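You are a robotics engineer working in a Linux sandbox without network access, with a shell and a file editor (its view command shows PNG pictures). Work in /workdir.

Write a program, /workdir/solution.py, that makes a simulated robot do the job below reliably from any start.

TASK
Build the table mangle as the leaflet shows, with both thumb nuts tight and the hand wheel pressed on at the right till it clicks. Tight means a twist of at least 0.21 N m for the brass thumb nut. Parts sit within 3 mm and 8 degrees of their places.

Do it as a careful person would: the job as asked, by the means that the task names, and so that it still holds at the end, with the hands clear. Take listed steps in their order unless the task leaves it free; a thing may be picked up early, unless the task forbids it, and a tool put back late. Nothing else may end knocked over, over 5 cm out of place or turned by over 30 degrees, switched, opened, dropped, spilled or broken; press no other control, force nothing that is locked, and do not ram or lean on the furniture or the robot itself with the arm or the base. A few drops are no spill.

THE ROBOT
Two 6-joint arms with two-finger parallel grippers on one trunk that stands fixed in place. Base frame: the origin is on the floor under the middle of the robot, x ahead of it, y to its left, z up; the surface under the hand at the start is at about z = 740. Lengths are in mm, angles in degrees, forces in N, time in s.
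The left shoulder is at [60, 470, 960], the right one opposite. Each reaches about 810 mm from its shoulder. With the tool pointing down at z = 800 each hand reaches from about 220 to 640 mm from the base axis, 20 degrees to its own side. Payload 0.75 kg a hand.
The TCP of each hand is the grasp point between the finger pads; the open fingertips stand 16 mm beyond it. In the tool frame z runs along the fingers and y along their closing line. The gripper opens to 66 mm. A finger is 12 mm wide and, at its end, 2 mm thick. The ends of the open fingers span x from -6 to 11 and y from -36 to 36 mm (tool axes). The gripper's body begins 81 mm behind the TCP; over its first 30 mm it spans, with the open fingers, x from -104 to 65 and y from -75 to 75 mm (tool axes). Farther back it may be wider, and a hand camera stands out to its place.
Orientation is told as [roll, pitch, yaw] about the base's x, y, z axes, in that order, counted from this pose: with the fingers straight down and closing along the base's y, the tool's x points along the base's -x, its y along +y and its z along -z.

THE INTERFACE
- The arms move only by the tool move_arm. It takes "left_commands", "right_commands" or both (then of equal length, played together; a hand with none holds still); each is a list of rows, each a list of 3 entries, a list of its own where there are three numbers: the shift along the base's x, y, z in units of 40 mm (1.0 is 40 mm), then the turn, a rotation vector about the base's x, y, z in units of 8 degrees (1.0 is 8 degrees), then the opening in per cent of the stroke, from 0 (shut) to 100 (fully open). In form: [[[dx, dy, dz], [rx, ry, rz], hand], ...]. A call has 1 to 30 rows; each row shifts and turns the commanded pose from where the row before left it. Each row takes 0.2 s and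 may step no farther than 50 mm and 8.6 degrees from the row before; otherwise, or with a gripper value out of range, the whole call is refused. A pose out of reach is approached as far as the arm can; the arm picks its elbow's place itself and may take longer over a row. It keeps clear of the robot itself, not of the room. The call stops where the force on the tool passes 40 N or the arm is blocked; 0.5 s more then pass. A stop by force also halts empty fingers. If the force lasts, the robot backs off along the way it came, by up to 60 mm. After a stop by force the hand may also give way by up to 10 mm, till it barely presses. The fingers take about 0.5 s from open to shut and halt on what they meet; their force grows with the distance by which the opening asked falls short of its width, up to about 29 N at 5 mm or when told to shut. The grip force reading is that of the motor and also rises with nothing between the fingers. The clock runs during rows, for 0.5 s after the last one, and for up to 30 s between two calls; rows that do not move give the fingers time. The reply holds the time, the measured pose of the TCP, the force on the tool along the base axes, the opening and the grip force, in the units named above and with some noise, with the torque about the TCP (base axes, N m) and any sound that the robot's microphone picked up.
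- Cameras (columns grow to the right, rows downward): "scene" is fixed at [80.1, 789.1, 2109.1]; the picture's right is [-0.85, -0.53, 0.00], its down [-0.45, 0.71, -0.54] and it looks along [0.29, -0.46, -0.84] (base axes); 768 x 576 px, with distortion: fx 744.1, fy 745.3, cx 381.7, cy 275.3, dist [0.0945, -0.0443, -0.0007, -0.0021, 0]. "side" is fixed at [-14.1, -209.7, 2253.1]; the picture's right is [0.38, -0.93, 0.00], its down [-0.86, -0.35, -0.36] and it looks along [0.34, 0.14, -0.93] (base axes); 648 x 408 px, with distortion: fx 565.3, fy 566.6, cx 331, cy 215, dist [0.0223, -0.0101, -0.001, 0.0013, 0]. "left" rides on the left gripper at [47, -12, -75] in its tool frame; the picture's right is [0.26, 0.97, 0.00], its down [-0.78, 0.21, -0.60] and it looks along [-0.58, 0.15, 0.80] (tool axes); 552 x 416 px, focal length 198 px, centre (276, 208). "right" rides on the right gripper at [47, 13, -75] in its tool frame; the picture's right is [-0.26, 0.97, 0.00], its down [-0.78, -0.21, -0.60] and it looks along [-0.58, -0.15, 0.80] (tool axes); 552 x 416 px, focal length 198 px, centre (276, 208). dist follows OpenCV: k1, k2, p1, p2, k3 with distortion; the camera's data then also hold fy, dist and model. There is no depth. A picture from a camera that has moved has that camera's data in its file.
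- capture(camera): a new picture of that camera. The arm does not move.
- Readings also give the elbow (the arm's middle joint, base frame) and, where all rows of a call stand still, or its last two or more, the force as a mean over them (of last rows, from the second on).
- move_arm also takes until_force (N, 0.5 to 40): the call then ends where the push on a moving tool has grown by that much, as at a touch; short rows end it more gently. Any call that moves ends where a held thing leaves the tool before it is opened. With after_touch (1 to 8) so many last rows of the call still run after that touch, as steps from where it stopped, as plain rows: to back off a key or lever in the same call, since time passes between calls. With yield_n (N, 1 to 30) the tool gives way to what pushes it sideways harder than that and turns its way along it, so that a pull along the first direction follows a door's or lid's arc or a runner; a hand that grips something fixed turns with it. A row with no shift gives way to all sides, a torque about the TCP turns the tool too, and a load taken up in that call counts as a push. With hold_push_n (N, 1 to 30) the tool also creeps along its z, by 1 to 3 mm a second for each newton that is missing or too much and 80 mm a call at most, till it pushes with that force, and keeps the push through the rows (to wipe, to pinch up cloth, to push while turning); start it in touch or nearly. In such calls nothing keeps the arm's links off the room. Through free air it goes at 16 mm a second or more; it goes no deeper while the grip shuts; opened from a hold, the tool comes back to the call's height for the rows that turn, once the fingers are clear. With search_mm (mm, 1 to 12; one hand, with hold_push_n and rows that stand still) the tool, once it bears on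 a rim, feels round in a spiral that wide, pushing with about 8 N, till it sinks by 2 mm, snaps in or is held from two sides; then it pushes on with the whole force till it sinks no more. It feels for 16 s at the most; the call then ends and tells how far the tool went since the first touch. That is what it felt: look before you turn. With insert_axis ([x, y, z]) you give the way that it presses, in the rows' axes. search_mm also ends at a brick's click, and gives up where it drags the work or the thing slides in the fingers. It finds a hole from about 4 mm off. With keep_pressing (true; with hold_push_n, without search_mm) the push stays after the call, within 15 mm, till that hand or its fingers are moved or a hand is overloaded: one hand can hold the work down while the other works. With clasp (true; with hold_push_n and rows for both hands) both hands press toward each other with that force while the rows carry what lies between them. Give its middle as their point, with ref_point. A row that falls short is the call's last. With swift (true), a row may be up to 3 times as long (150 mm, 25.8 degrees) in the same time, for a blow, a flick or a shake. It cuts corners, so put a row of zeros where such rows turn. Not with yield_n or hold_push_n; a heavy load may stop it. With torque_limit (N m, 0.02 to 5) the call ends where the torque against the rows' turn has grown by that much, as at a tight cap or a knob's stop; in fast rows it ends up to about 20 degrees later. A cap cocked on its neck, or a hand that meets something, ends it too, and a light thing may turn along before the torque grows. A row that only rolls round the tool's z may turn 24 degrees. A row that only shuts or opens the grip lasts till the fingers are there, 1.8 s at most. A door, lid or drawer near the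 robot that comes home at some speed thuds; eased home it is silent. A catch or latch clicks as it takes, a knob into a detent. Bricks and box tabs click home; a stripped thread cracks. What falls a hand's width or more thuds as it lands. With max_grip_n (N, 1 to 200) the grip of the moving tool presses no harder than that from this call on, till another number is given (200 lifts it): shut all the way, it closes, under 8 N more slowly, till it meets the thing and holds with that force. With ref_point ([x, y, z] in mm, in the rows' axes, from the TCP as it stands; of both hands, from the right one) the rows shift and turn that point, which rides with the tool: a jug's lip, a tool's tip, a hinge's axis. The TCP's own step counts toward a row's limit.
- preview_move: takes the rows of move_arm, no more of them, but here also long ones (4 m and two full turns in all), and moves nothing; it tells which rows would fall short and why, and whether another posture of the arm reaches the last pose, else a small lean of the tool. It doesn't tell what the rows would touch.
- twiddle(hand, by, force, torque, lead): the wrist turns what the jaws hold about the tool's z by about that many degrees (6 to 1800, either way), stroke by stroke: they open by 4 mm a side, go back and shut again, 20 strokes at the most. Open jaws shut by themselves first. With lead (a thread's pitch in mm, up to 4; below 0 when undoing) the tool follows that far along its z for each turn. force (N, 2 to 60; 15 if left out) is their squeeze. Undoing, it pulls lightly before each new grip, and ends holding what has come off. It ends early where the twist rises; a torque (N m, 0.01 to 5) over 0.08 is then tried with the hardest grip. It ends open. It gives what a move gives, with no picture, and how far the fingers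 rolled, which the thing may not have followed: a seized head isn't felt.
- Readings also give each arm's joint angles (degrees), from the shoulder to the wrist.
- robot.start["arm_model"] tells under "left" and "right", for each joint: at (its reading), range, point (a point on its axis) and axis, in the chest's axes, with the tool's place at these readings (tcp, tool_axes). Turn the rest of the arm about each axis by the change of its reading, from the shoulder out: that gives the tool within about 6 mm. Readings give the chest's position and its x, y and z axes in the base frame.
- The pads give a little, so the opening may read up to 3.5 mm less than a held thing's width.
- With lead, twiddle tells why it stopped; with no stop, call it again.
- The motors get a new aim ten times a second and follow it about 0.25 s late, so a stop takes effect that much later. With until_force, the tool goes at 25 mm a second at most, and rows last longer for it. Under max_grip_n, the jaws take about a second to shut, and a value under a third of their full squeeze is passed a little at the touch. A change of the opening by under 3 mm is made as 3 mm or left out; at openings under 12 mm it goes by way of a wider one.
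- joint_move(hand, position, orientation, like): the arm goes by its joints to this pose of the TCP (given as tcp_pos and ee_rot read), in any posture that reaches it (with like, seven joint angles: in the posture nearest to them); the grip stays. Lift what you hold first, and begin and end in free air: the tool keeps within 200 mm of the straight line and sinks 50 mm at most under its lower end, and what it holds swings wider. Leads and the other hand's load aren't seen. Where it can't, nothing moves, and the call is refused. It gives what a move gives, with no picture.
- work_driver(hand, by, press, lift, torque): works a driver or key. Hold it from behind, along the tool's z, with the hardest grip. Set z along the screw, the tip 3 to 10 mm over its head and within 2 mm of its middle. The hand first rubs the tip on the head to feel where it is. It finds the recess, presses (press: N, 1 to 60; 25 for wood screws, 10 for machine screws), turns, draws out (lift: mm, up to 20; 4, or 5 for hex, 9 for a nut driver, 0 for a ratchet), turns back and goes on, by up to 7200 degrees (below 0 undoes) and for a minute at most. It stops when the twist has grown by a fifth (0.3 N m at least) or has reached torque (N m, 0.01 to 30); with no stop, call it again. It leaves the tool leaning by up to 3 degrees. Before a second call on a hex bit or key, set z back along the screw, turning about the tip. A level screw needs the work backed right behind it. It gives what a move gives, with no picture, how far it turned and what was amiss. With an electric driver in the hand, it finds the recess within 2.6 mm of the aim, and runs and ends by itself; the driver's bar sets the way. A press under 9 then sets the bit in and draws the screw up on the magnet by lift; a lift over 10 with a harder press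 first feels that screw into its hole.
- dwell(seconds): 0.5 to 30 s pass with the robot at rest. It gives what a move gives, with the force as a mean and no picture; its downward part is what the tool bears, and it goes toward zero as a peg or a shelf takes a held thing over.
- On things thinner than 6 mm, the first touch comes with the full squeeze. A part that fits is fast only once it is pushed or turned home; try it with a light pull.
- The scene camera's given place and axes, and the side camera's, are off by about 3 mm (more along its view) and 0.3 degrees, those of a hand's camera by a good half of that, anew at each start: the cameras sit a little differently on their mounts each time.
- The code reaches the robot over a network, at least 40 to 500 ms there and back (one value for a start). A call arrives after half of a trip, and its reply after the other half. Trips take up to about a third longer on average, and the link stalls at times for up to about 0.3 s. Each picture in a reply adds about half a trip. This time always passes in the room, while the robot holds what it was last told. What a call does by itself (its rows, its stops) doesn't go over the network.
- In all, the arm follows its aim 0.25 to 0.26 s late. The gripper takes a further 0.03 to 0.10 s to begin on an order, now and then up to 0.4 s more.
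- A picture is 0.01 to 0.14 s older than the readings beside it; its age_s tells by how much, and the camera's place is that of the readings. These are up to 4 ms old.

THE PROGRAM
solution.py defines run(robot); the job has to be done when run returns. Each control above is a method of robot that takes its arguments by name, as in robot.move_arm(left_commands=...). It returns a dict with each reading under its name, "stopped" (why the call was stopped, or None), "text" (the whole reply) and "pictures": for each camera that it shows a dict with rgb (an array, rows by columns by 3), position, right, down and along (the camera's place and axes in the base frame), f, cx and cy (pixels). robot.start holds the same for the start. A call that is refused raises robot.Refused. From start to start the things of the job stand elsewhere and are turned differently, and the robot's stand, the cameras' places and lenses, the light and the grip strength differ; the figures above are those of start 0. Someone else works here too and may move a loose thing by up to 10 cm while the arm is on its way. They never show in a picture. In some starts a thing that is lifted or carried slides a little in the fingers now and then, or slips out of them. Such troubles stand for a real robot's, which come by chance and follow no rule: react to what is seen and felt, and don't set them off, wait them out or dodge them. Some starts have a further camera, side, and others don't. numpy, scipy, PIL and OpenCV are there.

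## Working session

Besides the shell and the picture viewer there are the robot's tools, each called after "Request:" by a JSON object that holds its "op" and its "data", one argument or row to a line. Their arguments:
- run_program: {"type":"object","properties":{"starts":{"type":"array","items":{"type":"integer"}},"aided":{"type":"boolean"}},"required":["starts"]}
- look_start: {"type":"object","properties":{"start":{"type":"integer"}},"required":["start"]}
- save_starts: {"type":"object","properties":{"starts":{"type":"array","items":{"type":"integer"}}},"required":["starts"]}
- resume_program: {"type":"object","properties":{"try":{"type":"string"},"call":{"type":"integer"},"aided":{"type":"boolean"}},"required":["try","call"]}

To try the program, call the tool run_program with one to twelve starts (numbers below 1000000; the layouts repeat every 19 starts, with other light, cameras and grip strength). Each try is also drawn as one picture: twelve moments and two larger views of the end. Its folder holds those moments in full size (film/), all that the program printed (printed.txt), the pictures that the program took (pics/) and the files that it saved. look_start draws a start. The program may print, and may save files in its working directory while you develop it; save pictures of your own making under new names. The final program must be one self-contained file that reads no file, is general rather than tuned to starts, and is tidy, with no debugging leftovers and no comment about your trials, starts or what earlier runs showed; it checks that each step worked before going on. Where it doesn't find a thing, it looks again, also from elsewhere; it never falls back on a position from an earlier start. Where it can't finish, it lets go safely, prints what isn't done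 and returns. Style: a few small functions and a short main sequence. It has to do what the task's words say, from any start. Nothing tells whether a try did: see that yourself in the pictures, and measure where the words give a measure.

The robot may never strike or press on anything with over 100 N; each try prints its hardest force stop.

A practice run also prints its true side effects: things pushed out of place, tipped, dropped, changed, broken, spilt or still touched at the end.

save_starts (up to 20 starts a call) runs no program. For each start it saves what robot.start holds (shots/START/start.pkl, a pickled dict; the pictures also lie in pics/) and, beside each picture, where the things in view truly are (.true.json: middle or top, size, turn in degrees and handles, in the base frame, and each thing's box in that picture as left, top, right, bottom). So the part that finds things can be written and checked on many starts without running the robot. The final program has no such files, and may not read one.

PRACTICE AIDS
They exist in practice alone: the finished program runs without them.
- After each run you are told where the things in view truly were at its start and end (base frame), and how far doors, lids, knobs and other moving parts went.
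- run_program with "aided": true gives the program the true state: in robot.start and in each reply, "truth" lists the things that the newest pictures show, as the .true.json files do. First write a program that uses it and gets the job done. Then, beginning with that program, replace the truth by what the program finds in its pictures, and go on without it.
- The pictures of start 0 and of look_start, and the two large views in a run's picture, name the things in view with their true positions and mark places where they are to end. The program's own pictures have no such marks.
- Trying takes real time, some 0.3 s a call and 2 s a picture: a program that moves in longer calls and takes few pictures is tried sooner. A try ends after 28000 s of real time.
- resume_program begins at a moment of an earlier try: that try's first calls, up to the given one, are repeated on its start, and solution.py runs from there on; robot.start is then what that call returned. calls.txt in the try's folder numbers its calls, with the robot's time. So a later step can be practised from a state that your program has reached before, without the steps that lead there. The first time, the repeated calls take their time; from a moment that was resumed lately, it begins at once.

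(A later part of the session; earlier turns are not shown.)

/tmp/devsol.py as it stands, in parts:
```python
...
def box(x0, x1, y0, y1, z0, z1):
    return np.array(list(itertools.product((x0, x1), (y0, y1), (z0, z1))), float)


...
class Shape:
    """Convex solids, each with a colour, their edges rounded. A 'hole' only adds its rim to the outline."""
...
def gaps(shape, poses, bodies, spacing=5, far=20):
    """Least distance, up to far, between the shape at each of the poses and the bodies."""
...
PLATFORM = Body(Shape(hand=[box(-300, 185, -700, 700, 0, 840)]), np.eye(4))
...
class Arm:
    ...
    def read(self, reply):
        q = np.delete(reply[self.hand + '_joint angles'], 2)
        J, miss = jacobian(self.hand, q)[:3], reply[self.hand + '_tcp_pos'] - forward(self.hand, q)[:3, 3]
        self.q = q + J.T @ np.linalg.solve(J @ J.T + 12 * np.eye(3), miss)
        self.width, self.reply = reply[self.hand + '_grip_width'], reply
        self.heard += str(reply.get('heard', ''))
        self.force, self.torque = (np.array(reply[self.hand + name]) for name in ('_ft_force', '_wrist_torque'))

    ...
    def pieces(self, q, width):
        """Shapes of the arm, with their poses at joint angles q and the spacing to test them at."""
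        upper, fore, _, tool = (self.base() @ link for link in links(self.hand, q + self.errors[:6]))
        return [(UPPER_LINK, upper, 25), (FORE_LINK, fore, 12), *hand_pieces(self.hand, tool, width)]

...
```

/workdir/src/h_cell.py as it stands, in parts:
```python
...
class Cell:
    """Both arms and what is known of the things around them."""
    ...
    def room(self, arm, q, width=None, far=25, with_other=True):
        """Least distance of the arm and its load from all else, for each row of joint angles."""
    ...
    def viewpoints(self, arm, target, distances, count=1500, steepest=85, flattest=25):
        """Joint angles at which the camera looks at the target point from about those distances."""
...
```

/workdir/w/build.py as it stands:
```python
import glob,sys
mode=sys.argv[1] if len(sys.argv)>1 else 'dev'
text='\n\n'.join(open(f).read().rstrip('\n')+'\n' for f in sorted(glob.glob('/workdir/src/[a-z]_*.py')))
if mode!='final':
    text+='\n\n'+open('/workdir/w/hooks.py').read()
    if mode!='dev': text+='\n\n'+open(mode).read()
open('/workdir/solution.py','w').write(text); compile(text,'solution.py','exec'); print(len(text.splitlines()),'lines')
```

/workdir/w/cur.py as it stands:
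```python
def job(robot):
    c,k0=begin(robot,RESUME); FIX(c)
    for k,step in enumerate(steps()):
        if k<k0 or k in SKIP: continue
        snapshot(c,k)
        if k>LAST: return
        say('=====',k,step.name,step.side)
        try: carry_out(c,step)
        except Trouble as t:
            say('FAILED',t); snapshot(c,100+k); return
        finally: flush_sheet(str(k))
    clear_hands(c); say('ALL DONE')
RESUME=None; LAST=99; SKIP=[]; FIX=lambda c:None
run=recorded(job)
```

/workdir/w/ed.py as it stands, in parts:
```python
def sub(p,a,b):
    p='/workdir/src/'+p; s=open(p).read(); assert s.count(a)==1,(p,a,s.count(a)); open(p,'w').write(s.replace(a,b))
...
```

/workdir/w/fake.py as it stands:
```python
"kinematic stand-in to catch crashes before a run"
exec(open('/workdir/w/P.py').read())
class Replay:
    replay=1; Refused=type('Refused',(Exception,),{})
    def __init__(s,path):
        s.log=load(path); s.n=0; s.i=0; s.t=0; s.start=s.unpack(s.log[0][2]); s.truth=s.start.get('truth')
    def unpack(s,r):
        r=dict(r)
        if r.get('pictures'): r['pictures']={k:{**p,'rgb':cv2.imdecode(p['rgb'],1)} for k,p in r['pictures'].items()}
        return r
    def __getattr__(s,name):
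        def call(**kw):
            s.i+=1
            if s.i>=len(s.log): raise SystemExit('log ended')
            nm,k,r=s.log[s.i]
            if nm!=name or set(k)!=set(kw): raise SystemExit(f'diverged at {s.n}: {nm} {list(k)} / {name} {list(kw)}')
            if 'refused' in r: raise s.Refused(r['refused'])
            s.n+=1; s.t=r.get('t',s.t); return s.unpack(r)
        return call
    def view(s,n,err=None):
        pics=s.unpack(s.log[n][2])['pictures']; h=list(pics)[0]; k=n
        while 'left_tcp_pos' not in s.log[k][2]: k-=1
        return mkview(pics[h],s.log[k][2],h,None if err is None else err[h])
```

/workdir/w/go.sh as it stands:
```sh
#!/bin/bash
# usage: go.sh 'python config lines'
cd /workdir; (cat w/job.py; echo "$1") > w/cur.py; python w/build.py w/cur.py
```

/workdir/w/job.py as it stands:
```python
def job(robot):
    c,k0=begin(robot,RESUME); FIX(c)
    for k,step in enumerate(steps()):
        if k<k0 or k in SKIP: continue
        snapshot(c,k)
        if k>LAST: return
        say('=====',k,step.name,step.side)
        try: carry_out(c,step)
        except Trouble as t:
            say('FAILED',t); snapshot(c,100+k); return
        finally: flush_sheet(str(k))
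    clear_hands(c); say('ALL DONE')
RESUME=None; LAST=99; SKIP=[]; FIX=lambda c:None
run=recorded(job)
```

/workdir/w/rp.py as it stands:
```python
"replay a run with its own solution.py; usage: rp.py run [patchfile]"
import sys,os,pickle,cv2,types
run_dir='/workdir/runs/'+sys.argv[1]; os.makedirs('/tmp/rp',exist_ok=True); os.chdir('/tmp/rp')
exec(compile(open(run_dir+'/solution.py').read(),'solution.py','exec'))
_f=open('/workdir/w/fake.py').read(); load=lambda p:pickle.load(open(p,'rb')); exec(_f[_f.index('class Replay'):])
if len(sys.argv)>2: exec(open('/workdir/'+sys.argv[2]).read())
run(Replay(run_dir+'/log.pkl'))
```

```bash
cd /workdir; cat src/a_geo.py src/b_kin.py src/c_shape.py src/d_models.py
```

```text
"""Builds the table mangle with two arms, guided by the hand cameras.

Lengths are in mm and angles in degrees; a pose is a 4 x 4 matrix in the base frame.
"""
import collections
import contextlib
import itertools

import cv2
import numpy as np
from numpy.linalg import inv, norm
from scipy.optimize import least_squares
from scipy.spatial import ConvexHull
from scipy.spatial.transform import Rotation


class Trouble(Exception):
    """A step did not work out."""


class NoWay(Trouble):
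    """No plan was found."""


# ---------------------------------------------------------------- poses

X, Y, Z = 0, 1, 2


def turn(axis, degrees):
    """Rotation(s) about a coordinate axis."""
    a = np.radians(degrees)
    i, j = (axis + 1) % 3, (axis + 2) % 3
    T = np.tile(np.eye(4), np.shape(a) + (1, 1))
    T[..., i, i] = T[..., j, j] = np.cos(a)
    T[..., j, i], T[..., i, j] = np.sin(a), -np.sin(a)
    return T


def shift(x=0, y=0, z=0):
    T = np.eye(4)
    T[:3, 3] = x, y, z
    return T


def carry(T, points):
    """The points as seen from outside the pose(s) T."""
    return points @ np.swapaxes(T[..., :3, :3], -1, -2) + T[..., None, :3, 3]


def pose_of(step):
    """Pose(s) from a shift and a rotation vector."""
    T = np.tile(np.eye(4), step.shape[:-1] + (1, 1))
    T[..., :3, 3], T[..., :3, :3] = step[..., :3], Rotation.from_rotvec(step[..., 3:], degrees=True).as_matrix()
    return T


def step_between(A, B):
    """Shift and rotation vector, in base axes, that lead from pose(s) A to B."""
    spin = Rotation.from_matrix(B[..., :3, :3] @ np.swapaxes(A[..., :3, :3], -1, -2))
    return np.concatenate([B[..., :3, 3] - A[..., :3, 3], spin.as_rotvec(degrees=True)], -1)


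def stepped(T, step):
    """Pose T after a shift and a turn about its own origin, both in base axes."""
    return shift(*T[:3, 3]) @ pose_of(step) @ shift(*-T[:3, 3]) @ T


def grid(reach, spacing):
    """Steps that shift along the table, by up to reach each way."""
    spots = np.arange(-reach, reach + 1, spacing)
    return np.array([(x, y, 0, 0, 0, 0) for x in spots for y in spots], float)


def unit(v):
    return v / np.maximum(norm(v, axis=-1, keepdims=True), 1e-9)
# ---------------------------------------------------------------- kinematics

SIDE = {'left': -1, 'right': 1}
UPPER_ARM, FOREARM, HAND_LENGTH = (60, 0, 300), 300, 199.7


def shoulder(hand):
    return np.array([60, -470 * SIDE[hand], 960.0])


def links(hand, q):
    """Poses of upper arm, forearm, wrist and tool for joint angles q."""
    s, q = SIDE[hand], np.moveaxis(np.asarray(q, float), -1, 0)
    upper = shift(*shoulder(hand)) @ turn(Z, s * q[0]) @ turn(Y, q[1])
    fore = upper @ shift(*UPPER_ARM) @ turn(Y, q[2])
    wrist = fore @ shift(z=FOREARM) @ turn(Z, s * q[3]) @ turn(Y, q[4])
    return upper, fore, wrist, wrist @ turn(Z, s * q[5]) @ shift(z=HAND_LENGTH)


def forward(hand, q):
    return links(hand, q)[3]


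def inverse(hand, T, bend):
    """Joint angles for tool pose(s) T, the wrist bent by the sign of bend; NaN if out of reach."""
    s, a, b = SIDE[hand], norm(UPPER_ARM), FOREARM
    w = T[..., :3, 3] - HAND_LENGTH * T[..., :3, 2] - shoulder(hand)
    d, crook = norm(w, axis=-1), np.arctan2(UPPER_ARM[0], UPPER_ARM[2])
    with np.errstate(invalid='ignore'):
        elbow = np.arccos((d * d - a * a - b * b) / (2 * a * b)) + crook
        lift = np.arccos(w[..., 2] / d) - np.arccos((d * d + a * a - b * b) / (2 * a * d)) - crook
    waist = np.arctan2(w[..., 1], w[..., 0])
    M = turn(Y, -np.degrees(lift + elbow)) @ turn(Z, -np.degrees(waist)) @ T
    k = np.where(np.asarray(bend) < 0, -1, 1)
    return np.degrees(np.stack([s * waist, lift, elbow,
                                s * np.arctan2(k * M[..., 1, 2], k * M[..., 0, 2]),
                                k * np.arccos(np.clip(M[..., 2, 2], -1, 1)),
                                s * np.arctan2(k * M[..., 2, 1], -k * M[..., 2, 0])], -1))


def jacobian(hand, q):
    """Tool step per degree of each joint (6 x 6)."""
    return step_between(forward(hand, q), forward(hand, q + 0.01 * np.eye(6))).T / 0.01


def stages(a, b):
    """Stops on the way between two rows of joint angles, close enough to leave no doubt of the posture.

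    The wrist passes its straight position with the other joints at rest."""
    corners = [a, b]
    if a[4] * b[4] < 0:
        straight, bend = a + (b - a) * a[4] / (a[4] - b[4]), np.eye(6)[4] * 9 * np.sign(a[4])
        corners = [a, straight + bend, straight - bend, b]
    return [q for u, v in itertools.pairwise(corners)
            for q in np.linspace(u, v, int((abs(v - u) / [45, 30, 45, 55, 55, 100]).max()) + 2)[1:]]


def fill_in(stops, spacing):
    """Rows of joint angles along the stops, such that the hand moves by about spacing mm a row."""
    levers = np.radians([800, 800, 500, 250, 250, 120])
    return np.vstack([stops[0], *[np.linspace(a, b, int(norm((b - a) * levers) / spacing) + 2)[1:]
                                  for a, b in itertools.pairwise(stops)]])


def leeway(q):
    """Degrees left to the nearest joint limit or singular posture; negative if there are none."""
    q = np.moveaxis(q, -1, 0)
    room = [110 - abs(q[0]), 68 - q[1], q[1] + 60, q[2] - 18, 160 - q[2], 168 - abs(q[3]),
            abs(q[4]) - 10, 116 - q[4], q[4] + 98, 168 - abs(q[5])]
    return np.nan_to_num(np.min(room, axis=0), nan=-99)
# ---------------------------------------------------------------- shapes


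def box(x0, x1, y0, y1, z0, z1):
    return np.array(list(itertools.product((x0, x1), (y0, y1), (z0, z1))), float)


def rod(radius, z0, z1, x=0, y=0, tip=None, sides=20):
    """Upright cylinder, or cone that narrows to the radius tip."""
    a = np.linspace(0, 2 * np.pi, sides, endpoint=False)
    ring = np.c_[np.cos(a), np.sin(a), 0 * a] * (1 + 3.3 / sides ** 2)
    return np.vstack([ring * radius + [x, y, z0], ring * (tip or radius) + [x, y, z1]])


def axle(radius, y0, y1, tip=None):
    return rod(radius, y0, y1, tip=tip)[:, [0, 2, 1]]


def mirrored(points, axis):
    return [points, points * np.where(np.arange(3) == axis, -1, 1)]


class Shape:
    """Convex solids, each with a colour, their edges rounded. A 'hole' only adds its rim to the outline."""

    def __init__(self, rounding=0, **colours):
        solids = [(ConvexHull(p), colour) for colour, group in colours.items() for p in group]
        edges = [(*edge, colour) for hull, colour in solids for edge in self.edges_of(hull)]
        self.points, self.along, self.face_a, self.face_b, self.edge_colour = map(np.array, zip(*edges))
        bluntness = (self.face_a * self.face_b).sum(1, keepdims=True)
        self.sharp = bluntness[:, 0] < 0.85
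        self.rounding = rounding * (self.sharp & (self.edge_colour != 'hole'))[:, None]
        self.cores = self.points - self.rounding * (self.face_a + self.face_b) / (1 + bluntness)
        self.hulls, names = zip(*[s for s in solids if s[1] != 'hole'])
        self.colours = np.array(names + ('',))
        planes = [np.unique(hull.equations.round(4), axis=0) for hull in self.hulls]
        self.planes = np.array([np.resize(p, (max(map(len, planes)), 4)) for p in planes])
        self.plane_counts = [len(p) for p in planes]
        self.low = np.array([hull.min_bound for hull in self.hulls])
        self.high = np.array([hull.max_bound for hull in self.hulls])
        self.corners = box(*np.c_[self.low.min(0), self.high.max(0)].ravel())
        self.middle = self.corners.mean(0)
        self.radius = norm(self.corners[0] - self.middle)
        self.skins = {}

    @staticmethod
    def edges_of(hull):
        """Samples along the edges: place, direction and the normals of both faces."""
        normals, spacing = hull.equations[:, :3], np.clip(hull.area ** 0.5 / 25, 2, 4)
        for f, (corners, neighbours) in enumerate(zip(hull.simplices, hull.neighbors)):
            for k, g in enumerate(neighbours):
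                if g > f and normals[f] @ normals[g] < 0.9999:
                    a, b = hull.points[np.delete(corners, k)]
                    count = max(1, round(norm(b - a) / spacing))
                    for t in (np.arange(count) + 0.5) / count:
                        yield a + t * (b - a), unit(b - a), normals[f], normals[g]

    def skin(self, spacing):
        """Points all over the surface."""
        if spacing not in self.skins:
            cloud = [hull.points for hull in self.hulls] + [self.points[self.edge_colour != 'hole']]
            for a, b, c in (hull.points[t] for hull in self.hulls for t in hull.simplices):
                u, v = np.meshgrid(*[np.linspace(0, 1, int(1.5 * norm(e - a) / spacing) + 2) for e in (b, c)])
                cloud.append(a + np.outer(u[u + v <= 1], b - a) + np.outer(v[u + v <= 1], c - a))
            cloud = np.vstack(cloud)
            self.skins[spacing] = cloud[np.unique(cloud // spacing, axis=0, return_index=True)[1]]
        return self.skins[spacing]

    def gap(self, points, far):
        """Distance of the points from the shape, up to far; negative inside."""
        gap = np.full(len(points), float(far))
        near = np.flatnonzero(((points > self.corners[0] - far) & (points < self.corners[-1] + far)).all(1))
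        for planes, count, low, high in zip(self.planes, self.plane_counts, self.low, self.high):
            i = near[((points[near] > low - far) & (points[near] < high + far)).all(1)]
            if len(i):
                gap[i] = np.minimum(gap[i], (points[i] @ planes[:count, :3].T + planes[:count, 3]).max(1))
        return gap

    def cast(self, eye, rays):
        """Where the rays first meet the shape: multiple of the ray, colour and normal."""
        rays = np.where(abs(rays) < 1e-9, 1e-9, rays)
        a, b = (self.low - eye) / rays[:, None], (self.high - eye) / rays[:, None]
        ray, solid = np.nonzero(np.maximum(np.minimum(a, b).max(2), 0) < np.maximum(a, b).min(2))
        planes = self.planes[solid]
        slope = np.einsum('npk,nk->np', planes[..., :3], rays[ray]) + 1e-12
        t = -(planes[..., :3] @ eye + planes[..., 3]) / slope
        entries = np.where(slope < 0, t, -np.inf)
        entry = entries.max(1, initial=-np.inf)
        hit = np.flatnonzero((entry > 0) & (entry < np.where(slope > 0, t, np.inf).min(1, initial=np.inf)))
        hit = hit[np.argsort(-entry[hit])]
        depth, which, normal = np.full(len(rays), np.inf), np.full(len(rays), -1), np.zeros_like(rays)
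        depth[ray[hit]], which[ray[hit]] = entry[hit], solid[hit]
        normal[ray[hit]] = planes[hit, entries[hit].argmax(1), :3]
        return depth, self.colours[which], normal


class Body:
    """A shape at a pose."""

    def __init__(self, shape, pose=None):
        self.shape, self.pose = shape, pose

    def middle(self):
        return carry(self.pose, self.shape.middle[None])[0]

    def cast(self, eye, rays):
        return self.shape.cast(carry(inv(self.pose), eye[None])[0], rays @ self.pose[:3, :3])


def gaps(shape, poses, bodies, spacing=5, far=20):
    """Least distance, up to far, between the shape at each of the poses and the bodies."""
    least = np.full(len(poses), float(far))
    for body in bodies:
        T = inv(body.pose) @ poses
        corners = carry(T, shape.corners)
        near = np.flatnonzero(((corners.max(1) > body.shape.corners[0] - far)
                               & (corners.min(1) < body.shape.corners[-1] + far)).all(1))
        if len(near):
            points = carry(T[near], shape.skin(spacing)).reshape(-1, 3)
            least[near] = np.minimum(least[near], body.shape.gap(points, far).reshape(len(near), -1).min(1))
    return least
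# ---------------------------------------------------------------- the robot and the things

# A finger's y counts outward from its pad.
FINGER = Shape(hand=[np.vstack([box(-2.5, 8, 0, 2.5, 16, 16), box(-6, 11.5, 1, 8, 0, 0),
                                box(-22, 19, 4.5, 23, -40, -40)]),
                     box(-25, 22, 5, 27, -74, -40), axle(13, 5, 26) + [18, 0, -52]])
PALM = {hand: Shape(hand=[box(-26, 26, -76, 76, -105, -73), box(-39, 39, -45, 45, -140, -73),
                          box(38, 66, 12 * s - 12, 12 * s + 12, -96, -72),
                          box(-113, -39, -28, 28, -140, -95), box(-38, 38, -38, 38, -235, -140)])
        for hand, s in SIDE.items()}
UPPER_LINK = Shape(hand=[box(-45, 45, -50, 50, -40, 340), box(0, 100, -50, 50, 260, 340)])
FORE_LINK = Shape(hand=[box(-38, 38, -42, 42, -40, 320)])
PLATFORM = Body(Shape(hand=[box(-300, 185, -700, 700, 0, 840)]), np.eye(4))
TABLE = Shape(table=[box(-272, 450, -700, 700, -100, 0)])


def finger_poses(tool, width):
    out = np.eye(4) + np.multiply.outer(width / 2, shift(y=1) - np.eye(4))
    return [tool @ out, tool @ np.diag([1., -1, 1, 1]) @ out]


def both_ways(points):
    return [piece for half in mirrored(points, X) for piece in mirrored(half, Y)]


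def wall(a, b, inner_a, inner_b, height):
    return np.array([[*corner, z] for corner in (a, b, inner_a, inner_b) for z in (0, height)])


# The frame's origin lies on the table, midway between the slots; y runs along the rollers.
# Each part has the frame's axes as it sits in the mangle, but for the wheel, whose axis is z.
FRAME = Shape(1.5, green=[box(-69.7, 49.3, -124.6, 124.6, 1.3, 10.4), *mirrored(box(-26.4, 26.4, 87.2, 102.9, 10.4, 49.5), Y),
                          *mirrored(box(-63.7, -26.4, 87.2, 102.9, 10.4, 66.6), Y),
                          *both_ways(box(12.6, 26.4, 87.2, 102.9, 49.5, 166.3))],
              steel=[*mirrored(rod(3.85, 66.6, 80.4, -52, 95), Y), *mirrored(rod(3.85, 80.4, 83.8, -52, 95, 2.6), Y),
                     rod(2.7, 166.3, 191, -19.5, 95), rod(2.7, 166.3, 191, 19.5, -95)])
LEAFLET = Shape(white=[carry(turn(Y, 33), box(0, 3, -214, 214, 0, 317))])
LEAFLET_ZONE = Shape(white=[np.vstack([box(95, 450, -620, 50, 0, 0), box(260, 450, -620, 50, 280, 280)])])
REST = Shape(wood=[box(-74, 74, -70, 70, 0, 8), *both_ways(box(17, 27, 52, 68, 8, 15)),
                   *both_ways(box(57.5, 67.5, 52, 68, 8, 15))])
PAN = Shape(tin=[box(-26, 26, -81, 81, 0, 2), *mirrored(box(27.5, 28.7, -78, 78, 0, 23.5), X),
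                 *mirrored(box(-23, 23, 82.8, 84, 0, 23.5), Y),
                 *both_ways(wall((28.7, 78), (27, 82.3), (27.5, 78), (26.2, 81.5), 23.5)),
                 *both_ways(wall((23, 84), (27, 82.3), (23, 82.8), (26.2, 81.5), 23.5))])
BEARING = Shape(1, wood=[box(-11.9, 11.9, -8.75, 8.75, 0, 14.8), *mirrored(box(-17.8, 17.8, 8.75, 12.45, 0, 14.8), Y),
                         *mirrored(box(5.7, 11.9, -8.75, 8.75, 14.8, 26.7), X),
                         *both_ways(box(5.7, 17.8, 8.75, 12.45, 14.8, 26.7))])
GREY_ROLLER = Shape(grey=[axle(20, -75, 75)], steel=[axle(4.9, -137, 111), axle(3.5, -141, -137, 4.9),
                                                      *mirrored(axle(12.3, 75, 81, 4.9), Y)])
CREAM_ROLLER = Shape(brass=[*mirrored(axle(11.8, 75, 103), Y), *mirrored(axle(16.9, 75, 82), Y),
                            *mirrored(axle(16.9, 82, 85.8, 11.8), Y)], cream=[axle(20, -75.2, 75.2)])
ROLLERS = GREY_ROLLER, CREAM_ROLLER
BLOCK = Shape(1, black=[box(-11.9, 11.9, -8.8, 8.8, 0, 19.4), *mirrored(box(-17.9, 17.9, 8.8, 12.5, 5.7, 19.4), Y)],
              steel=[rod(3.85, 19.4, 25.5), rod(3.85, 25.5, 28.9, tip=2.6)])
BUFFER = Shape(0.5, red=[rod(10.9, 0, 24.4)], hole=[rod(4.5, 0, 24.4)])
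BAR = Shape(1, green=[box(-28.1, 28.1, -111.9, 111.9, 0, 8.1), box(-8, 8, -47, 47, 8.1, 25.5)],
            hole=[rod(3.6, 0, 8.1, -19.5, 95), rod(3.6, 0, 8.1, 19.5, -95)])
NUT = Shape(0.6, brass=[rod(7.85, 0, 6.2), rod(13.4, 6.2, 17.1)], hole=[rod(3, 0, 17.1)])
BOARD = Shape(1, wood=[box(-21, 21, -110.2, 110.2, 0, 11.8)], hole=mirrored(rod(4.6, 0, 11.8, 0, 95), Y))
RIM = np.vstack([carry(turn(Z, a), box(37, 46.3, 0, 0, 0, 9.5)) for a in (0, 22.5)])
WHEEL = Shape(red=[rod(11.7, 0, 33.5), *carry(turn(Z, np.arange(16) * 22.5), RIM),
                   *carry(turn(Z, np.arange(4) * 90), box(11, 37.5, -2.7, 2.7, 1.9, 6.8))],
              wood=[rod(5.3, 9.5, 32, 40.7)])
```

```bash
cd /workdir; cat > w/p1.py <<'E'
_gl=Cell.go_look
def gl(self,arm,points,distances,cost=None,margin=25,without=(),**limits):
    if arm.hand=='right':
        q=self.viewpoints(arm,points.mean(0),distances,**limits); r=self.room(arm,q,far=120); r2=self.room(arm,q,far=120,with_other=False)
        print(distances,margin,len(q),np.percentile(r,[10,50,90,100]),np.percentile(r2,[10,50,90,100]))
        for name,bs in (('table',[self.table]),('plat',[PLATFORM]),('uns',self.unseen),('frame',[self.frame])):
            print(name,[np.percentile(gaps(s,p,bs,sp,120),[50,90]) for s,p,sp in arm.pieces(q,60)])
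        sys.exit()
    return _gl(self,arm,points,distances,cost,margin,without,**limits)
Cell.go_look=gl
E
python w/rp.py 045_start44 w/p1.py | tail -8
```

```text
[29 44s] sight left 0.79 2 7
[32 49s] sight left 0.76 2 8
[35 53s] sight left 0.8 2 9
(250.0, 350) 80 213 [22.9 59.1 64.7 69.5] [22.9 59.1 64.7 69.5]
table [array([120., 120.]), array([120., 120.]), array([120., 120.]), array([120., 120.]), array([120., 120.])]
plat [array([61.1, 65.6]), array([120., 120.]), array([120., 120.]), array([120., 120.]), array([120., 120.])]
uns [array([120., 120.]), array([120., 120.]), array([120., 120.]), array([120., 120.]), array([120., 120.])]
frame [array([120., 120.]), array([120., 120.]), array([110.8, 120. ]), array([ 76.4, 116.4]), array([ 73.2, 118.7])]
```

```bash
cd /workdir; python - <<'E'
exec(open('/workdir/w/ed.py').read())
sub('d_models','box(-45, 45, -50, 50, -40, 340)','box(-45, 45, -50, 50, 40, 340)')
E
cat w/ed.py; w/go.sh ""
```

```text
def sub(p,a,b):
    p='/workdir/src/'+p; s=open(p).read(); assert s.count(a)==1,(p,a,s.count(a)); open(p,'w').write(s.replace(a,b))
def between(p,a,b,new):
    p='/workdir/src/'+p; s=open(p).read(); i=s.index(a); j=s.index(b,i+1) if b else len(s); open(p,'w').write(s[:i]+new+s[j:])
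2024 linesTraceback (most recent call last):
  File "<stdin>", line 2, in <module>
  File "<string>", line 2, in sub
FileNotFoundError: [Errno 2] No such file or directory: '/workdir/src/d_models'
```

```bash
cd /workdir; python - <<'E'
exec(open('/workdir/w/ed.py').read())
sub('d_models.py','box(-45, 45, -50, 50, -40, 340)','box(-45, 45, -50, 50, 40, 340)')
E
cat > w/p1.py <<'E'
UPPER_LINK = Shape(hand=[box(-45, 45, -50, 50, 40, 340), box(0, 100, -50, 50, 260, 340)])
_gl=Cell.go_look
def gl(self,arm,points,distances,cost=None,margin=25,without=(),**limits):
    if arm.hand=='right':
        q=self.viewpoints(arm,points.mean(0),distances,**limits); r=self.room(arm,q,far=120)
        print(distances,margin,len(q),np.percentile(r,[10,50,90,100]),(r>80).sum())
        sys.exit()
    return _gl(self,arm,points,distances,cost,margin,without,**limits)
import types
_sf=Cell.survey_frame
def sf(self,arm):
    global UPPER_LINK
    if arm.hand=='right': UPPER_LINK=NEW; Cell.go_look=gl
    _sf(self,arm)
NEW=UPPER_LINK; UPPER_LINK=Shape(hand=[box(-45, 45, -50, 50, -40, 340), box(0, 100, -50, 50, 260, 340)])
Cell.survey_frame=sf
E
python w/rp.py 045_start44 w/p1.py | tail -2;  w/go.sh ""
```

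```text
[35 53s] sight left 0.8 2 9
(250.0, 350) 80 213 [ 22.9  59.1  93.4 119. ] 49
2024 lines
```

Request:
{"op": "run_program", "data": {
  "starts": [38]
}}

```text
start 38: the program ran to its end; ended at 1967 s after 1168 calls; force stops 0; side effects: none; picture: runs/046_start38/film.png
truly, at the start (base frame, mm): drip pan middle [410.0, -278.0, 752.0], turned -63.0 degrees; wooden bearing middle [466.0, 154.0, 753.0], turned -93.0 degrees; pressure block middle [441.0, 81.0, 754.0], turned -85.0 degrees; rubber buffer middle [371.0, -65.0, 752.0], turned -70.0 degrees; wooden bearing middle [387.0, 205.0, 753.0], turned -94.0 degrees; pressure block middle [516.0, -77.0, 754.0], turned -74.0 degrees; rubber buffer middle [448.0, 4.0, 752.0], turned -72.0 degrees; grey roller middle [734.0, 416.0, 768.0], turned 153.0 degrees; cream roller middle [665.0, 467.0, 768.0], turned -27.0 degrees; top bar middle [518.0, 349.0, 753.0], turned -110.0 degrees; feed board middle [396.0, 445.0, 746.0], turned -82.0 degrees; brass thumb nut middle [638.0, -91.0, 748.0], turned -86.0 degrees; brass thumb nut middle [575.0, -332.0, 748.0], turned -111.0 degrees; hand wheel middle [596.0, -219.0, 757.0], turned -101.0 degrees
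truly, at the end (base frame, mm): drip pan middle [590.0, 102.0, 764.0], turned -90.0 degrees; wooden bearing middle [590.0, 5.0, 803.0], turned -90.0 degrees; pressure block middle [590.0, 195.0, 876.0], turned -90.0 degrees; rubber buffer middle [589.0, 5.0, 894.0], turned -25.0 degrees; wooden bearing middle [590.0, 196.0, 803.0], turned -90.0 degrees; pressure block middle [590.0, 5.0, 876.0], turned -90.0 degrees; rubber buffer middle [588.0, 196.0, 894.0], turned 27.0 degrees; grey roller middle [590.0, 87.0, 810.0], turned 0.0 degrees; cream roller middle [590.0, 101.0, 850.0], turned 0.0 degrees; top bar middle [589.0, 101.0, 920.0], turned 90.0 degrees; feed board middle [539.0, 99.0, 814.0], turned 90.0 degrees; brass thumb nut middle [571.0, 195.0, 924.0], turned 84.0 degrees; brass thumb nut middle [610.0, 5.0, 924.0], turned 52.0 degrees; hand wheel middle [591.0, -39.0, 810.0], turned -180.0 degrees
```

```bash
cd /workdir; python w/sum.py 046 | cut -c1-900; grep -E "twist|turn |stroke|EVENT|press|ALL DONE|cpu" runs/046_start38/printed.txt | cut -c1-150 | tail -120
```

```text
046_start38 L0 | 0@98 T P lt23^ s68 | 1@160 T lt48^* s64 | 2@224 T lt49v s72 | 3@278 T lt25^ S T lt60v s76 | 4@354 T lt36^ s77 | 5@404 T rt54v** s74 | 6@480 T lt24^ s62 | 7@523 T lt53^ s72 | 8@567 T 
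   !the buffer was not where it had been
   T lt30^ s74 | 9@629 T lt42v s59 | 10@678 T rt43^ 
   !the right arm cannot go that way
   L T rt50^ s62 s59 tw=0.39 | 11@830 T L T lt35^ s66 s71 tw=0.36 | 12@967 T P rt90^*** s71 | 13@1072 T rt75v <1151 snap> s59 push=28.5 ALL DONE 
   !cpu 410 calls 1161
[87 132s] search pressure block [0.83, 0.81, 0.77, 0.7] 0.57 [438.   79.7 739.8  -0.1  -0.1   5.2]
[87 132s] search pressure block [0.81, 0.77, 0.66, 0.64] 0.57 [ 513.7  -77.7  740.7    0.    -0.  -164.7]
[404 592s] ===== 5 pressure block -1
[415 607s] loose pressure block right 0.75 153 [-3.4 -0.8 -1.7 -0.1 -0.1  1. ] sd [0.7 0.1 0.2 0.3 0.4 0.5]
[417 609s] loose pressure block right 0.65 149 [ 0.3  0.1 -0.1 -0.  -0.   0.1] sd [0.5 0.1 0.1 0.2 0.2 0.5]
[421 613s] held pressure block right 0.59 119 [-0.9  0.1 -0.  -0.2 -0.6 -0.2] sd [0.2 0.1 0.4 0.6 0.5 0.4]
[429 624s] held pressure block right 0.61 132 [ 0.   0.4 -0.2  0.3  0.8  0.3] sd [0.3 0.1 0.4 0.6 0.5 0.4]
[431 625s] held pressure block right 0.55 117 [ 0.2 -0.2 -0.3  0.3  0.3 -0.1] sd [0.3 0.1 0.4 0.6 0.5 0.4]
[441 637s] held pressure block right 0.61 35 [ 0.5 -0.1 -0.2  0.6 -0.6  0.8] sd [0.2 0.1 0.4 0.5 0.5 0.4]
[444 641s] held pressure block right 0.62 137 [ 2.9 -1.4  1.5  0.7  5.5 -1.1] sd [0.3 0.1 0.5 0.6 0.5 0.5]
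[461 656s] held pressure block right 0.60 127 [-3.7  1.3 -0.8 -0.9 -4.8  0.6] sd [0.3 0.1 0.5 0.7 0.6 0.4]
[476 669s] held pressure block right 0.77 62 [ 2.1 -0.1 -0.4  0.2  5.   0. ] sd [0.3 0.1 0.5 0.5 0.4 0.5]
[480 673s] seat pressure block right 0.74 40 [ 1.8 -0.2 -0.8 -0.7 -2.3  0.6] sd [0.6 0.1 0.3 0.7 0.6 0.5]
[480 673s] ===== 6 pressure block 1
[487 683s] loose pressure block left 0.72 151 [-1.8 -0.3 -0.3  0.  -0.1  0.3] sd [0.2 0.1 0.7 0.4 0.4 0.4]
[489 685s] loose pressure block left 0.65 115 [-0.1 -0.   0.2  0.  -0.   0.1] sd [0.1 0.1 0.4 0.2 0.2 0.3]
[493 689s] held pressure block left 0.59 95 [ 0.   0.4  0.5  0.2  0.2 -0.1] sd [0.2 0.1 0.5 0.5 0.8 0.4]
[498 694s] held pressure block left 0.67 106 [-0.3 -0.5  0.1  0.3 -0.   0.1] sd [0.2 0.1 0.5 0.6 0.7 0.4]
[500 696s] held pressure block left 0.64 102 [ 0.   0.2 -0.  -0.1 -0.   0.1] sd [0.2 0.1 0.5 0.5 0.7 0.4]
[519 712s] held pressure block left 0.52 64 [ 0.5 -0.1  0.3 -0.4  0.6 -0.3] sd [0.2 0.2 0.7 0.7 1.  0.6]
[523 719s] seat pressure block left 0.62 87 [-0.5 -0.3 -2.1 -1.5 -0.8 -0.1] sd [0.2 0.2 0.9 1.1 1.  0.6]
[762 1024s] stroke right -1 22 80.00000000000001
[771 1044s] turn 0.23 21 [ 0.7 -0.1 -1. ] 0.17 0.15 [-2.1 -3.2  1.6] 26.9
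[773 1054s] turn 0.47 21 [ 0.2  0.6 -0.2] 0.15 0.13 [-0.6 -2.7  0.7] 26.2
[775 1066s] turn 0.7 21 [ 0.6  0.5 -1.5] 0.11 0.09 [ 0.1 -2.1  0.8] 26.5
[777 1076s] turn 0.93 21 [ 0.4 -0.9 -1.2] 0.14 0.12 [-2.  -3.2  1.3] 26.7
[779 1087s] turn 1.17 21 [-0.   0.1 -0.9] 0.1 0.1 [ 2.3 -0.1 -0.1] 26.9
[781 1098s] turn 1.4 21 [ 0.6 -0.8 -0.4] 0.09 0.08 [ 0.3 -1.4  0.4] 26.9
[783 1109s] turn 1.63 21 [ 0.3 -1.1  0.4] 0.14 0.13 [ 2.5 -0.4  0.3] 26.2
[785 1120s] turn 1.87 21 [ 0.8 -0.1 -1.9] 0.09 0.06 [-2.7 -4.2  0.9] 26.2
[787 1130s] turn 2.1 21 [-0.1  0.  -0. ] 0.08 0.06 [-0.9 -2.5  1.1] 26.5
[789 1141s] turn 2.33 21 [ 0.4 -0.2 -1.1] 0.08 0.06 [ 0.1 -2.4  0.3] 26.9
[791 1152s] turn 2.57 21 [-0.1  0.  -1.1] 0.11 0.09 [-0.1 -2.4  2. ] 26.9
[793 1162s] turn 2.8 21 [ 0.6 -0.7 -0.8] 0.11 0.11 [ 0.3 -0.3  0.6] 26.9
[795 1173s] turn 3.03 21 [ 1.4 -0.  -0.4] 0.1 0.07 [-3.9 -4.4  1.1] 26.2
[797 1184s] turn 3.27 21 [ 0.2  0.4 -0.9] 0.1 0.07 [-3.4 -4.8  1.5] 26.5
[799 1195s] turn 3.5 21 [ 0.3  0.3 -0. ] 0.14 0.12 [-1.6 -2.6 -0.1] 26.9
[801 1206s] turn 3.73 21 [ 0.1  0.4 -0.3] 0.14 0.12 [-1.4 -2.5  1.3] 26.9
[803 1217s] turn 3.97 21 [-0.1 -0.5  0.3] 0.09 0.08 [-0.4 -1.8  0.9] 26.9
[805 1228s] turn 4.2 21 [ 0.5 -0.  -0.3] 0.1 0.08 [-1.1 -3.1  1.2] 26.2
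[807 1238s] turn 4.43 21 [0.7 0.4 0.1] 0.13 0.08 [-5.2 -6.1  1.5] 26.7
[809 1249s] turn 4.67 21 [-0.   0.4 -1.1] 0.11 0.1 [ 1.1 -0.8 -0.4] 26.9
[811 1260s] turn 4.9 21 [ 0.5 -0.5 -0.3] 0.1 0.09 [ 1.8 -1.3 -0.3] 26.9
[813 1270s] turn 5.13 21 [ 0.8 -0.3 -0.3] 0.1 0.08 [-0.5 -2.   0.8] 26.7
[815 1281s] turn 5.37 21 [-0.3 -0.5  0.3] 0.13 0.12 [ 1.4 -1.1  0.7] 26.2
[817 1292s] turn 5.6 21 [ 0.  -0.2  0.4] 0.07 0.07 [-0.2 -0.5 -0.5] 26.2
[819 1303s] turn 5.83 21 [ 0.3 -0.7 -0.6] 0.15 0.15 [ 3.1 -0.1 -0.4] 26.7
[821 1315s] EVENT None stopped in row 21 (right hand): the torque grew by the amount asked; the commanded pose is now the measured one
[821 1315s] turn 6.04 19 [ 0.3 -0.   0.2] -0.32 -0.31 [-3.1  0.3  3.8] 26.2
[825 1322s] twist 0.06 0.11 0.12 [ 6.8  5.4 -1.7] 26.9
[826 1324s] twist 0.22 0.11 0.28 [ 7.   3.9 -2.8] 26.2
[827 1324s] twist 0.39 0.11 0.46 [10.5  8.4 -2.5] 26.5
[827 1324s] turn 6.11 6 [ 0.7 -0.6 -0.2] 0.5 0.46 [10.5  8.4 -2.5] 26.5
[899 1422s] stroke left 1 30 7.999999999999981
[904 1440s] turn 0.32 29 [ 0.9  1.6 -0.6] 0.03 0.03 [-7.4  5.3 -0.9] 26.7
[907 1455s] turn 0.64 29 [-0.2 -0.8 -0.9] 0.05 0.06 [-6.1  2.4 -0.8] 26.5
[910 1470s] turn 0.97 29 [-0.9 -1.  -0.7] 0.05 0.06 [-3.7  1.9 -0.2] 26.5
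[913 1484s] turn 1.29 29 [-0.8 -0.8 -1.5] 0.04 0.05 [-6.4  3.  -0.3] 26.5
[916 1499s] turn 1.61 29 [-1.1 -1.1 -1.5] 0.04 0.05 [-2.6 -0.4  0.9] 26.7
[919 1513s] turn 1.93 29 [-0.5 -1.8 -1.3] 0.09 0.1 [-5.8  2.4  0.2] 26.9
[922 1528s] turn 2.26 29 [-1.1 -0.9 -0.7] 0.04 0.05 [-3.9  1.  -2.3] 26.9
[925 1542s] turn 2.58 29 [-0.5 -1.2 -1.7] 0.01 0.02 [-3.3  1.9 -0.4] 26.9
[928 1557s] turn 2.9 29 [-1.1 -1.5 -0.9] 0.02 0.03 [-5.   2.1 -0.3] 26.7
[931 1571s] turn 3.22 29 [-0.8 -1.7 -0.3] 0.03 0.04 [-3.2  0.5 -1.2] 26.2
[934 1586s] turn 3.54 29 [-0.7 -1.5 -0.7] 0.07 0.08 [-4.6  1.  -0.7] 26.2
[937 1600s] turn 3.87 29 [-0.5 -1.2 -0.5] 0.03 0.04 [-3.5  2.7 -1. ] 26.5
[940 1615s] turn 4.19 29 [-1.7 -0.7 -0.8] 0.05 0.06 [-2.6  0.5 -0.3] 26.5
[943 1629s] turn 4.51 29 [-1.  -1.5 -1. ] 0.07 0.09 [-6.5  3.5 -0.1] 26.5
[946 1643s] turn 4.83 29 [-0.9 -1.3 -2. ] 0.05 0.06 [-5.7  2.5  0.4] 26.7
[949 1658s] turn 5.16 29 [-0.9 -0.8 -1.5] 0.02 0.03 [-5.1  2.8  0.2] 26.9
[952 1672s] turn 5.48 29 [ 0.1 -1.5 -0.4] 0.01 0.02 [-4.6  2.2 -0.2] 26.9
[955 1687s] turn 5.8 29 [-1.5 -1.2 -0.5] 0.05 0.06 [-3.9  1.9  0.3] 26.9
[958 1701s] EVENT None stopped in row 21 (left hand): the torque grew by the amount asked; the commanded pose is now the measured one
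[958 1701s] turn 6.01 19 [-0.6 -0.5 -1. ] -0.13 -0.13 [ 0.1 -0.5 -0.2] 26.2
[962 1709s] twist 0.08 0.04 0.14 [ 7.3 -4.   0.7] 26.9
[963 1710s] twist 0.21 0.04 0.26 [ 3.9 -2.4  0.5] 26.5
[964 1711s] twist 0.36 0.04 0.42 [ 5.  -3.7  0.9] 26.5
[964 1711s] turn 6.07 5 [-0.5 -0.8 -1. ] 0.41 0.42 [ 5.  -3.7  0.9] 26.5
[1116 1924s] press 0 1.3 [-0.   0.7 -0.7] [-0.3  0.8  0. ] 
[1117 1926s] press 0 2.6 [ 0.5  1.8 -1.4] [-3.4 -0.9  0.5] 
[1118 1926s] press 0 3.9 [ 1.1  2.5 -0.3] [-0.5  0.3 -2.4] 
[1119 1927s] press 0 5.2 [ 1.   3.  -0.6] [-4.5 -3.2  0.9] 
[1120 1928s] press 0 6.5 [ 2.   3.3 -1.5] [-5.1 -4.2  1.1] 
[1121 1929s] press 1.5 4.6 [-1.4  5.8 -0.7] [ 6.4  2.6 -6.3] 
[1122 1930s] press 1.5 7.1 [-1.3  8.7 -1. ] [-3.5 -2.6  0.7] 
[1123 1930s] press 1.5 10.0 [-0.9 10.7 -0.8] [-4.2 -2.8 -0.9] 
[1124 1931s] press 1.5 12.0 [-1.4 13.9 -1.1] [-2.  -2.3  0.2] 
[1125 1932s] press 1.5 15.2 [-0.6 16.1 -1.3] [-3.5 -2.4 -0.3] 
[1126 1933s] press 1.5 17.4 [ 0.5 17.  -1.6] [-4.7 -5.   1.8] 
[1127 1934s] press 1.5 18.3 [ 1.  17.  -1.5] [ 1.3 -2.4 -2.7] 
[1128 1934s] press 3.0 18.3 [ 0.4 17.2 -1. ] [ 4.6 -0.5 -4. ] 
[1129 1935s] press 4.5 18.5 [-0.  17.6 -0.6] [-1.3 -6.5 -3.8] 
[1130 1936s] press 4.5 18.9 [ 0.8 18.  -1.4] [-4.  -7.3  0.6] 
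[1131 1937s] press 4.5 19.3 [ 0.9 18.1 -1.6] [ 1.9 -3.2 -2.9] 
[1132 1938s] press 6.0 19.4 [ 1.  18.4 -1.4] [ 2.6 -6.1 -2.1] 
[1133 1939s] press 7.5 19.7 [ 0.9 18.5 -1.4] [ 2.5 -6.4 -3. ] 
[1134 1940s] press 9.0 19.8 [ 0.5 18.9 -1.2] [ 1.8 -7.8 -2.5] 
[1135 1940s] press 9.0 20.2 [ 0.6 19.1 -0.7] [ 2.4 -7.  -4.3] 
[1136 1941s] press 10.5 20.4 [ 0.8 19.3 -0.5] [  0.6 -10.3  -2.7] 
[1137 1942s] press 12.0 20.6 [ 0.7 19.8 -0.8] [ -3.1 -16.1  -0.7] 
[1138 1943s] press 12.0 21.1 [ 0.6 19.9 -1.1] [ -4.  -16.5  -1. ] 
[1139 1944s] press 13.5 21.2 [ 0.9 20.  -1.4] [ -4.6 -18.3   2.3] 
[1140 1944s] press 15.0 21.3 [ 1.  19.9 -1. ] [  0.9 -15.   -2.1] 
[1141 1945s] press 16.5 21.3 [ 0.9 20.  -1. ] [  3.1 -15.1  -2.9] 
[1142 1946s] press 18.0 21.3 [ 1.1 20.2 -0.6] [  2.  -14.   -6.8] 
[1143 1947s] press 19.5 21.5 [ 1.2 20.1 -0.5] [  1.8 -13.4  -3.9] 
[1144 1948s] press 21.0 21.5 [ 1.2 20.2 -0.4] [ -0.4 -14.7  -5.4] 
[1145 1949s] press 22.5 21.5 [ 1.3 20.2 -0.2] [  0.4 -14.9  -4.6] 
[1146 1950s] press 24.0 21.5 [ 1.8 20.9 -0.2] [ -2.3 -17.8  -8.1] 
[1147 1950s] press 24.0 22.2 [ 1.8 20.9 -0.2] [ -4.2 -18.1  -5.1] 
[1148 1951s] press 25.5 22.2 [ 1.7 21.1 -0.4] [ -5.7 -19.5  -4. ] 
[1149 1952s] press 27.0 22.4 [ 1.5 22.2  0.3] [-12.6 -24.9  -8. ] 
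[1150 1953s] press 27.0 23.5 [ 1.7 22.5  0.3] [-14.2 -25.2  -2.3] 
[1151 1954s] EVENT snap None
[1151 1954s] press 28.5 23.8 [ 1.7 22.6  0.3] [-12.9 -24.5  -4.3] snap
[1161 1967s] ALL DONE
cpu 410 calls 1161
```

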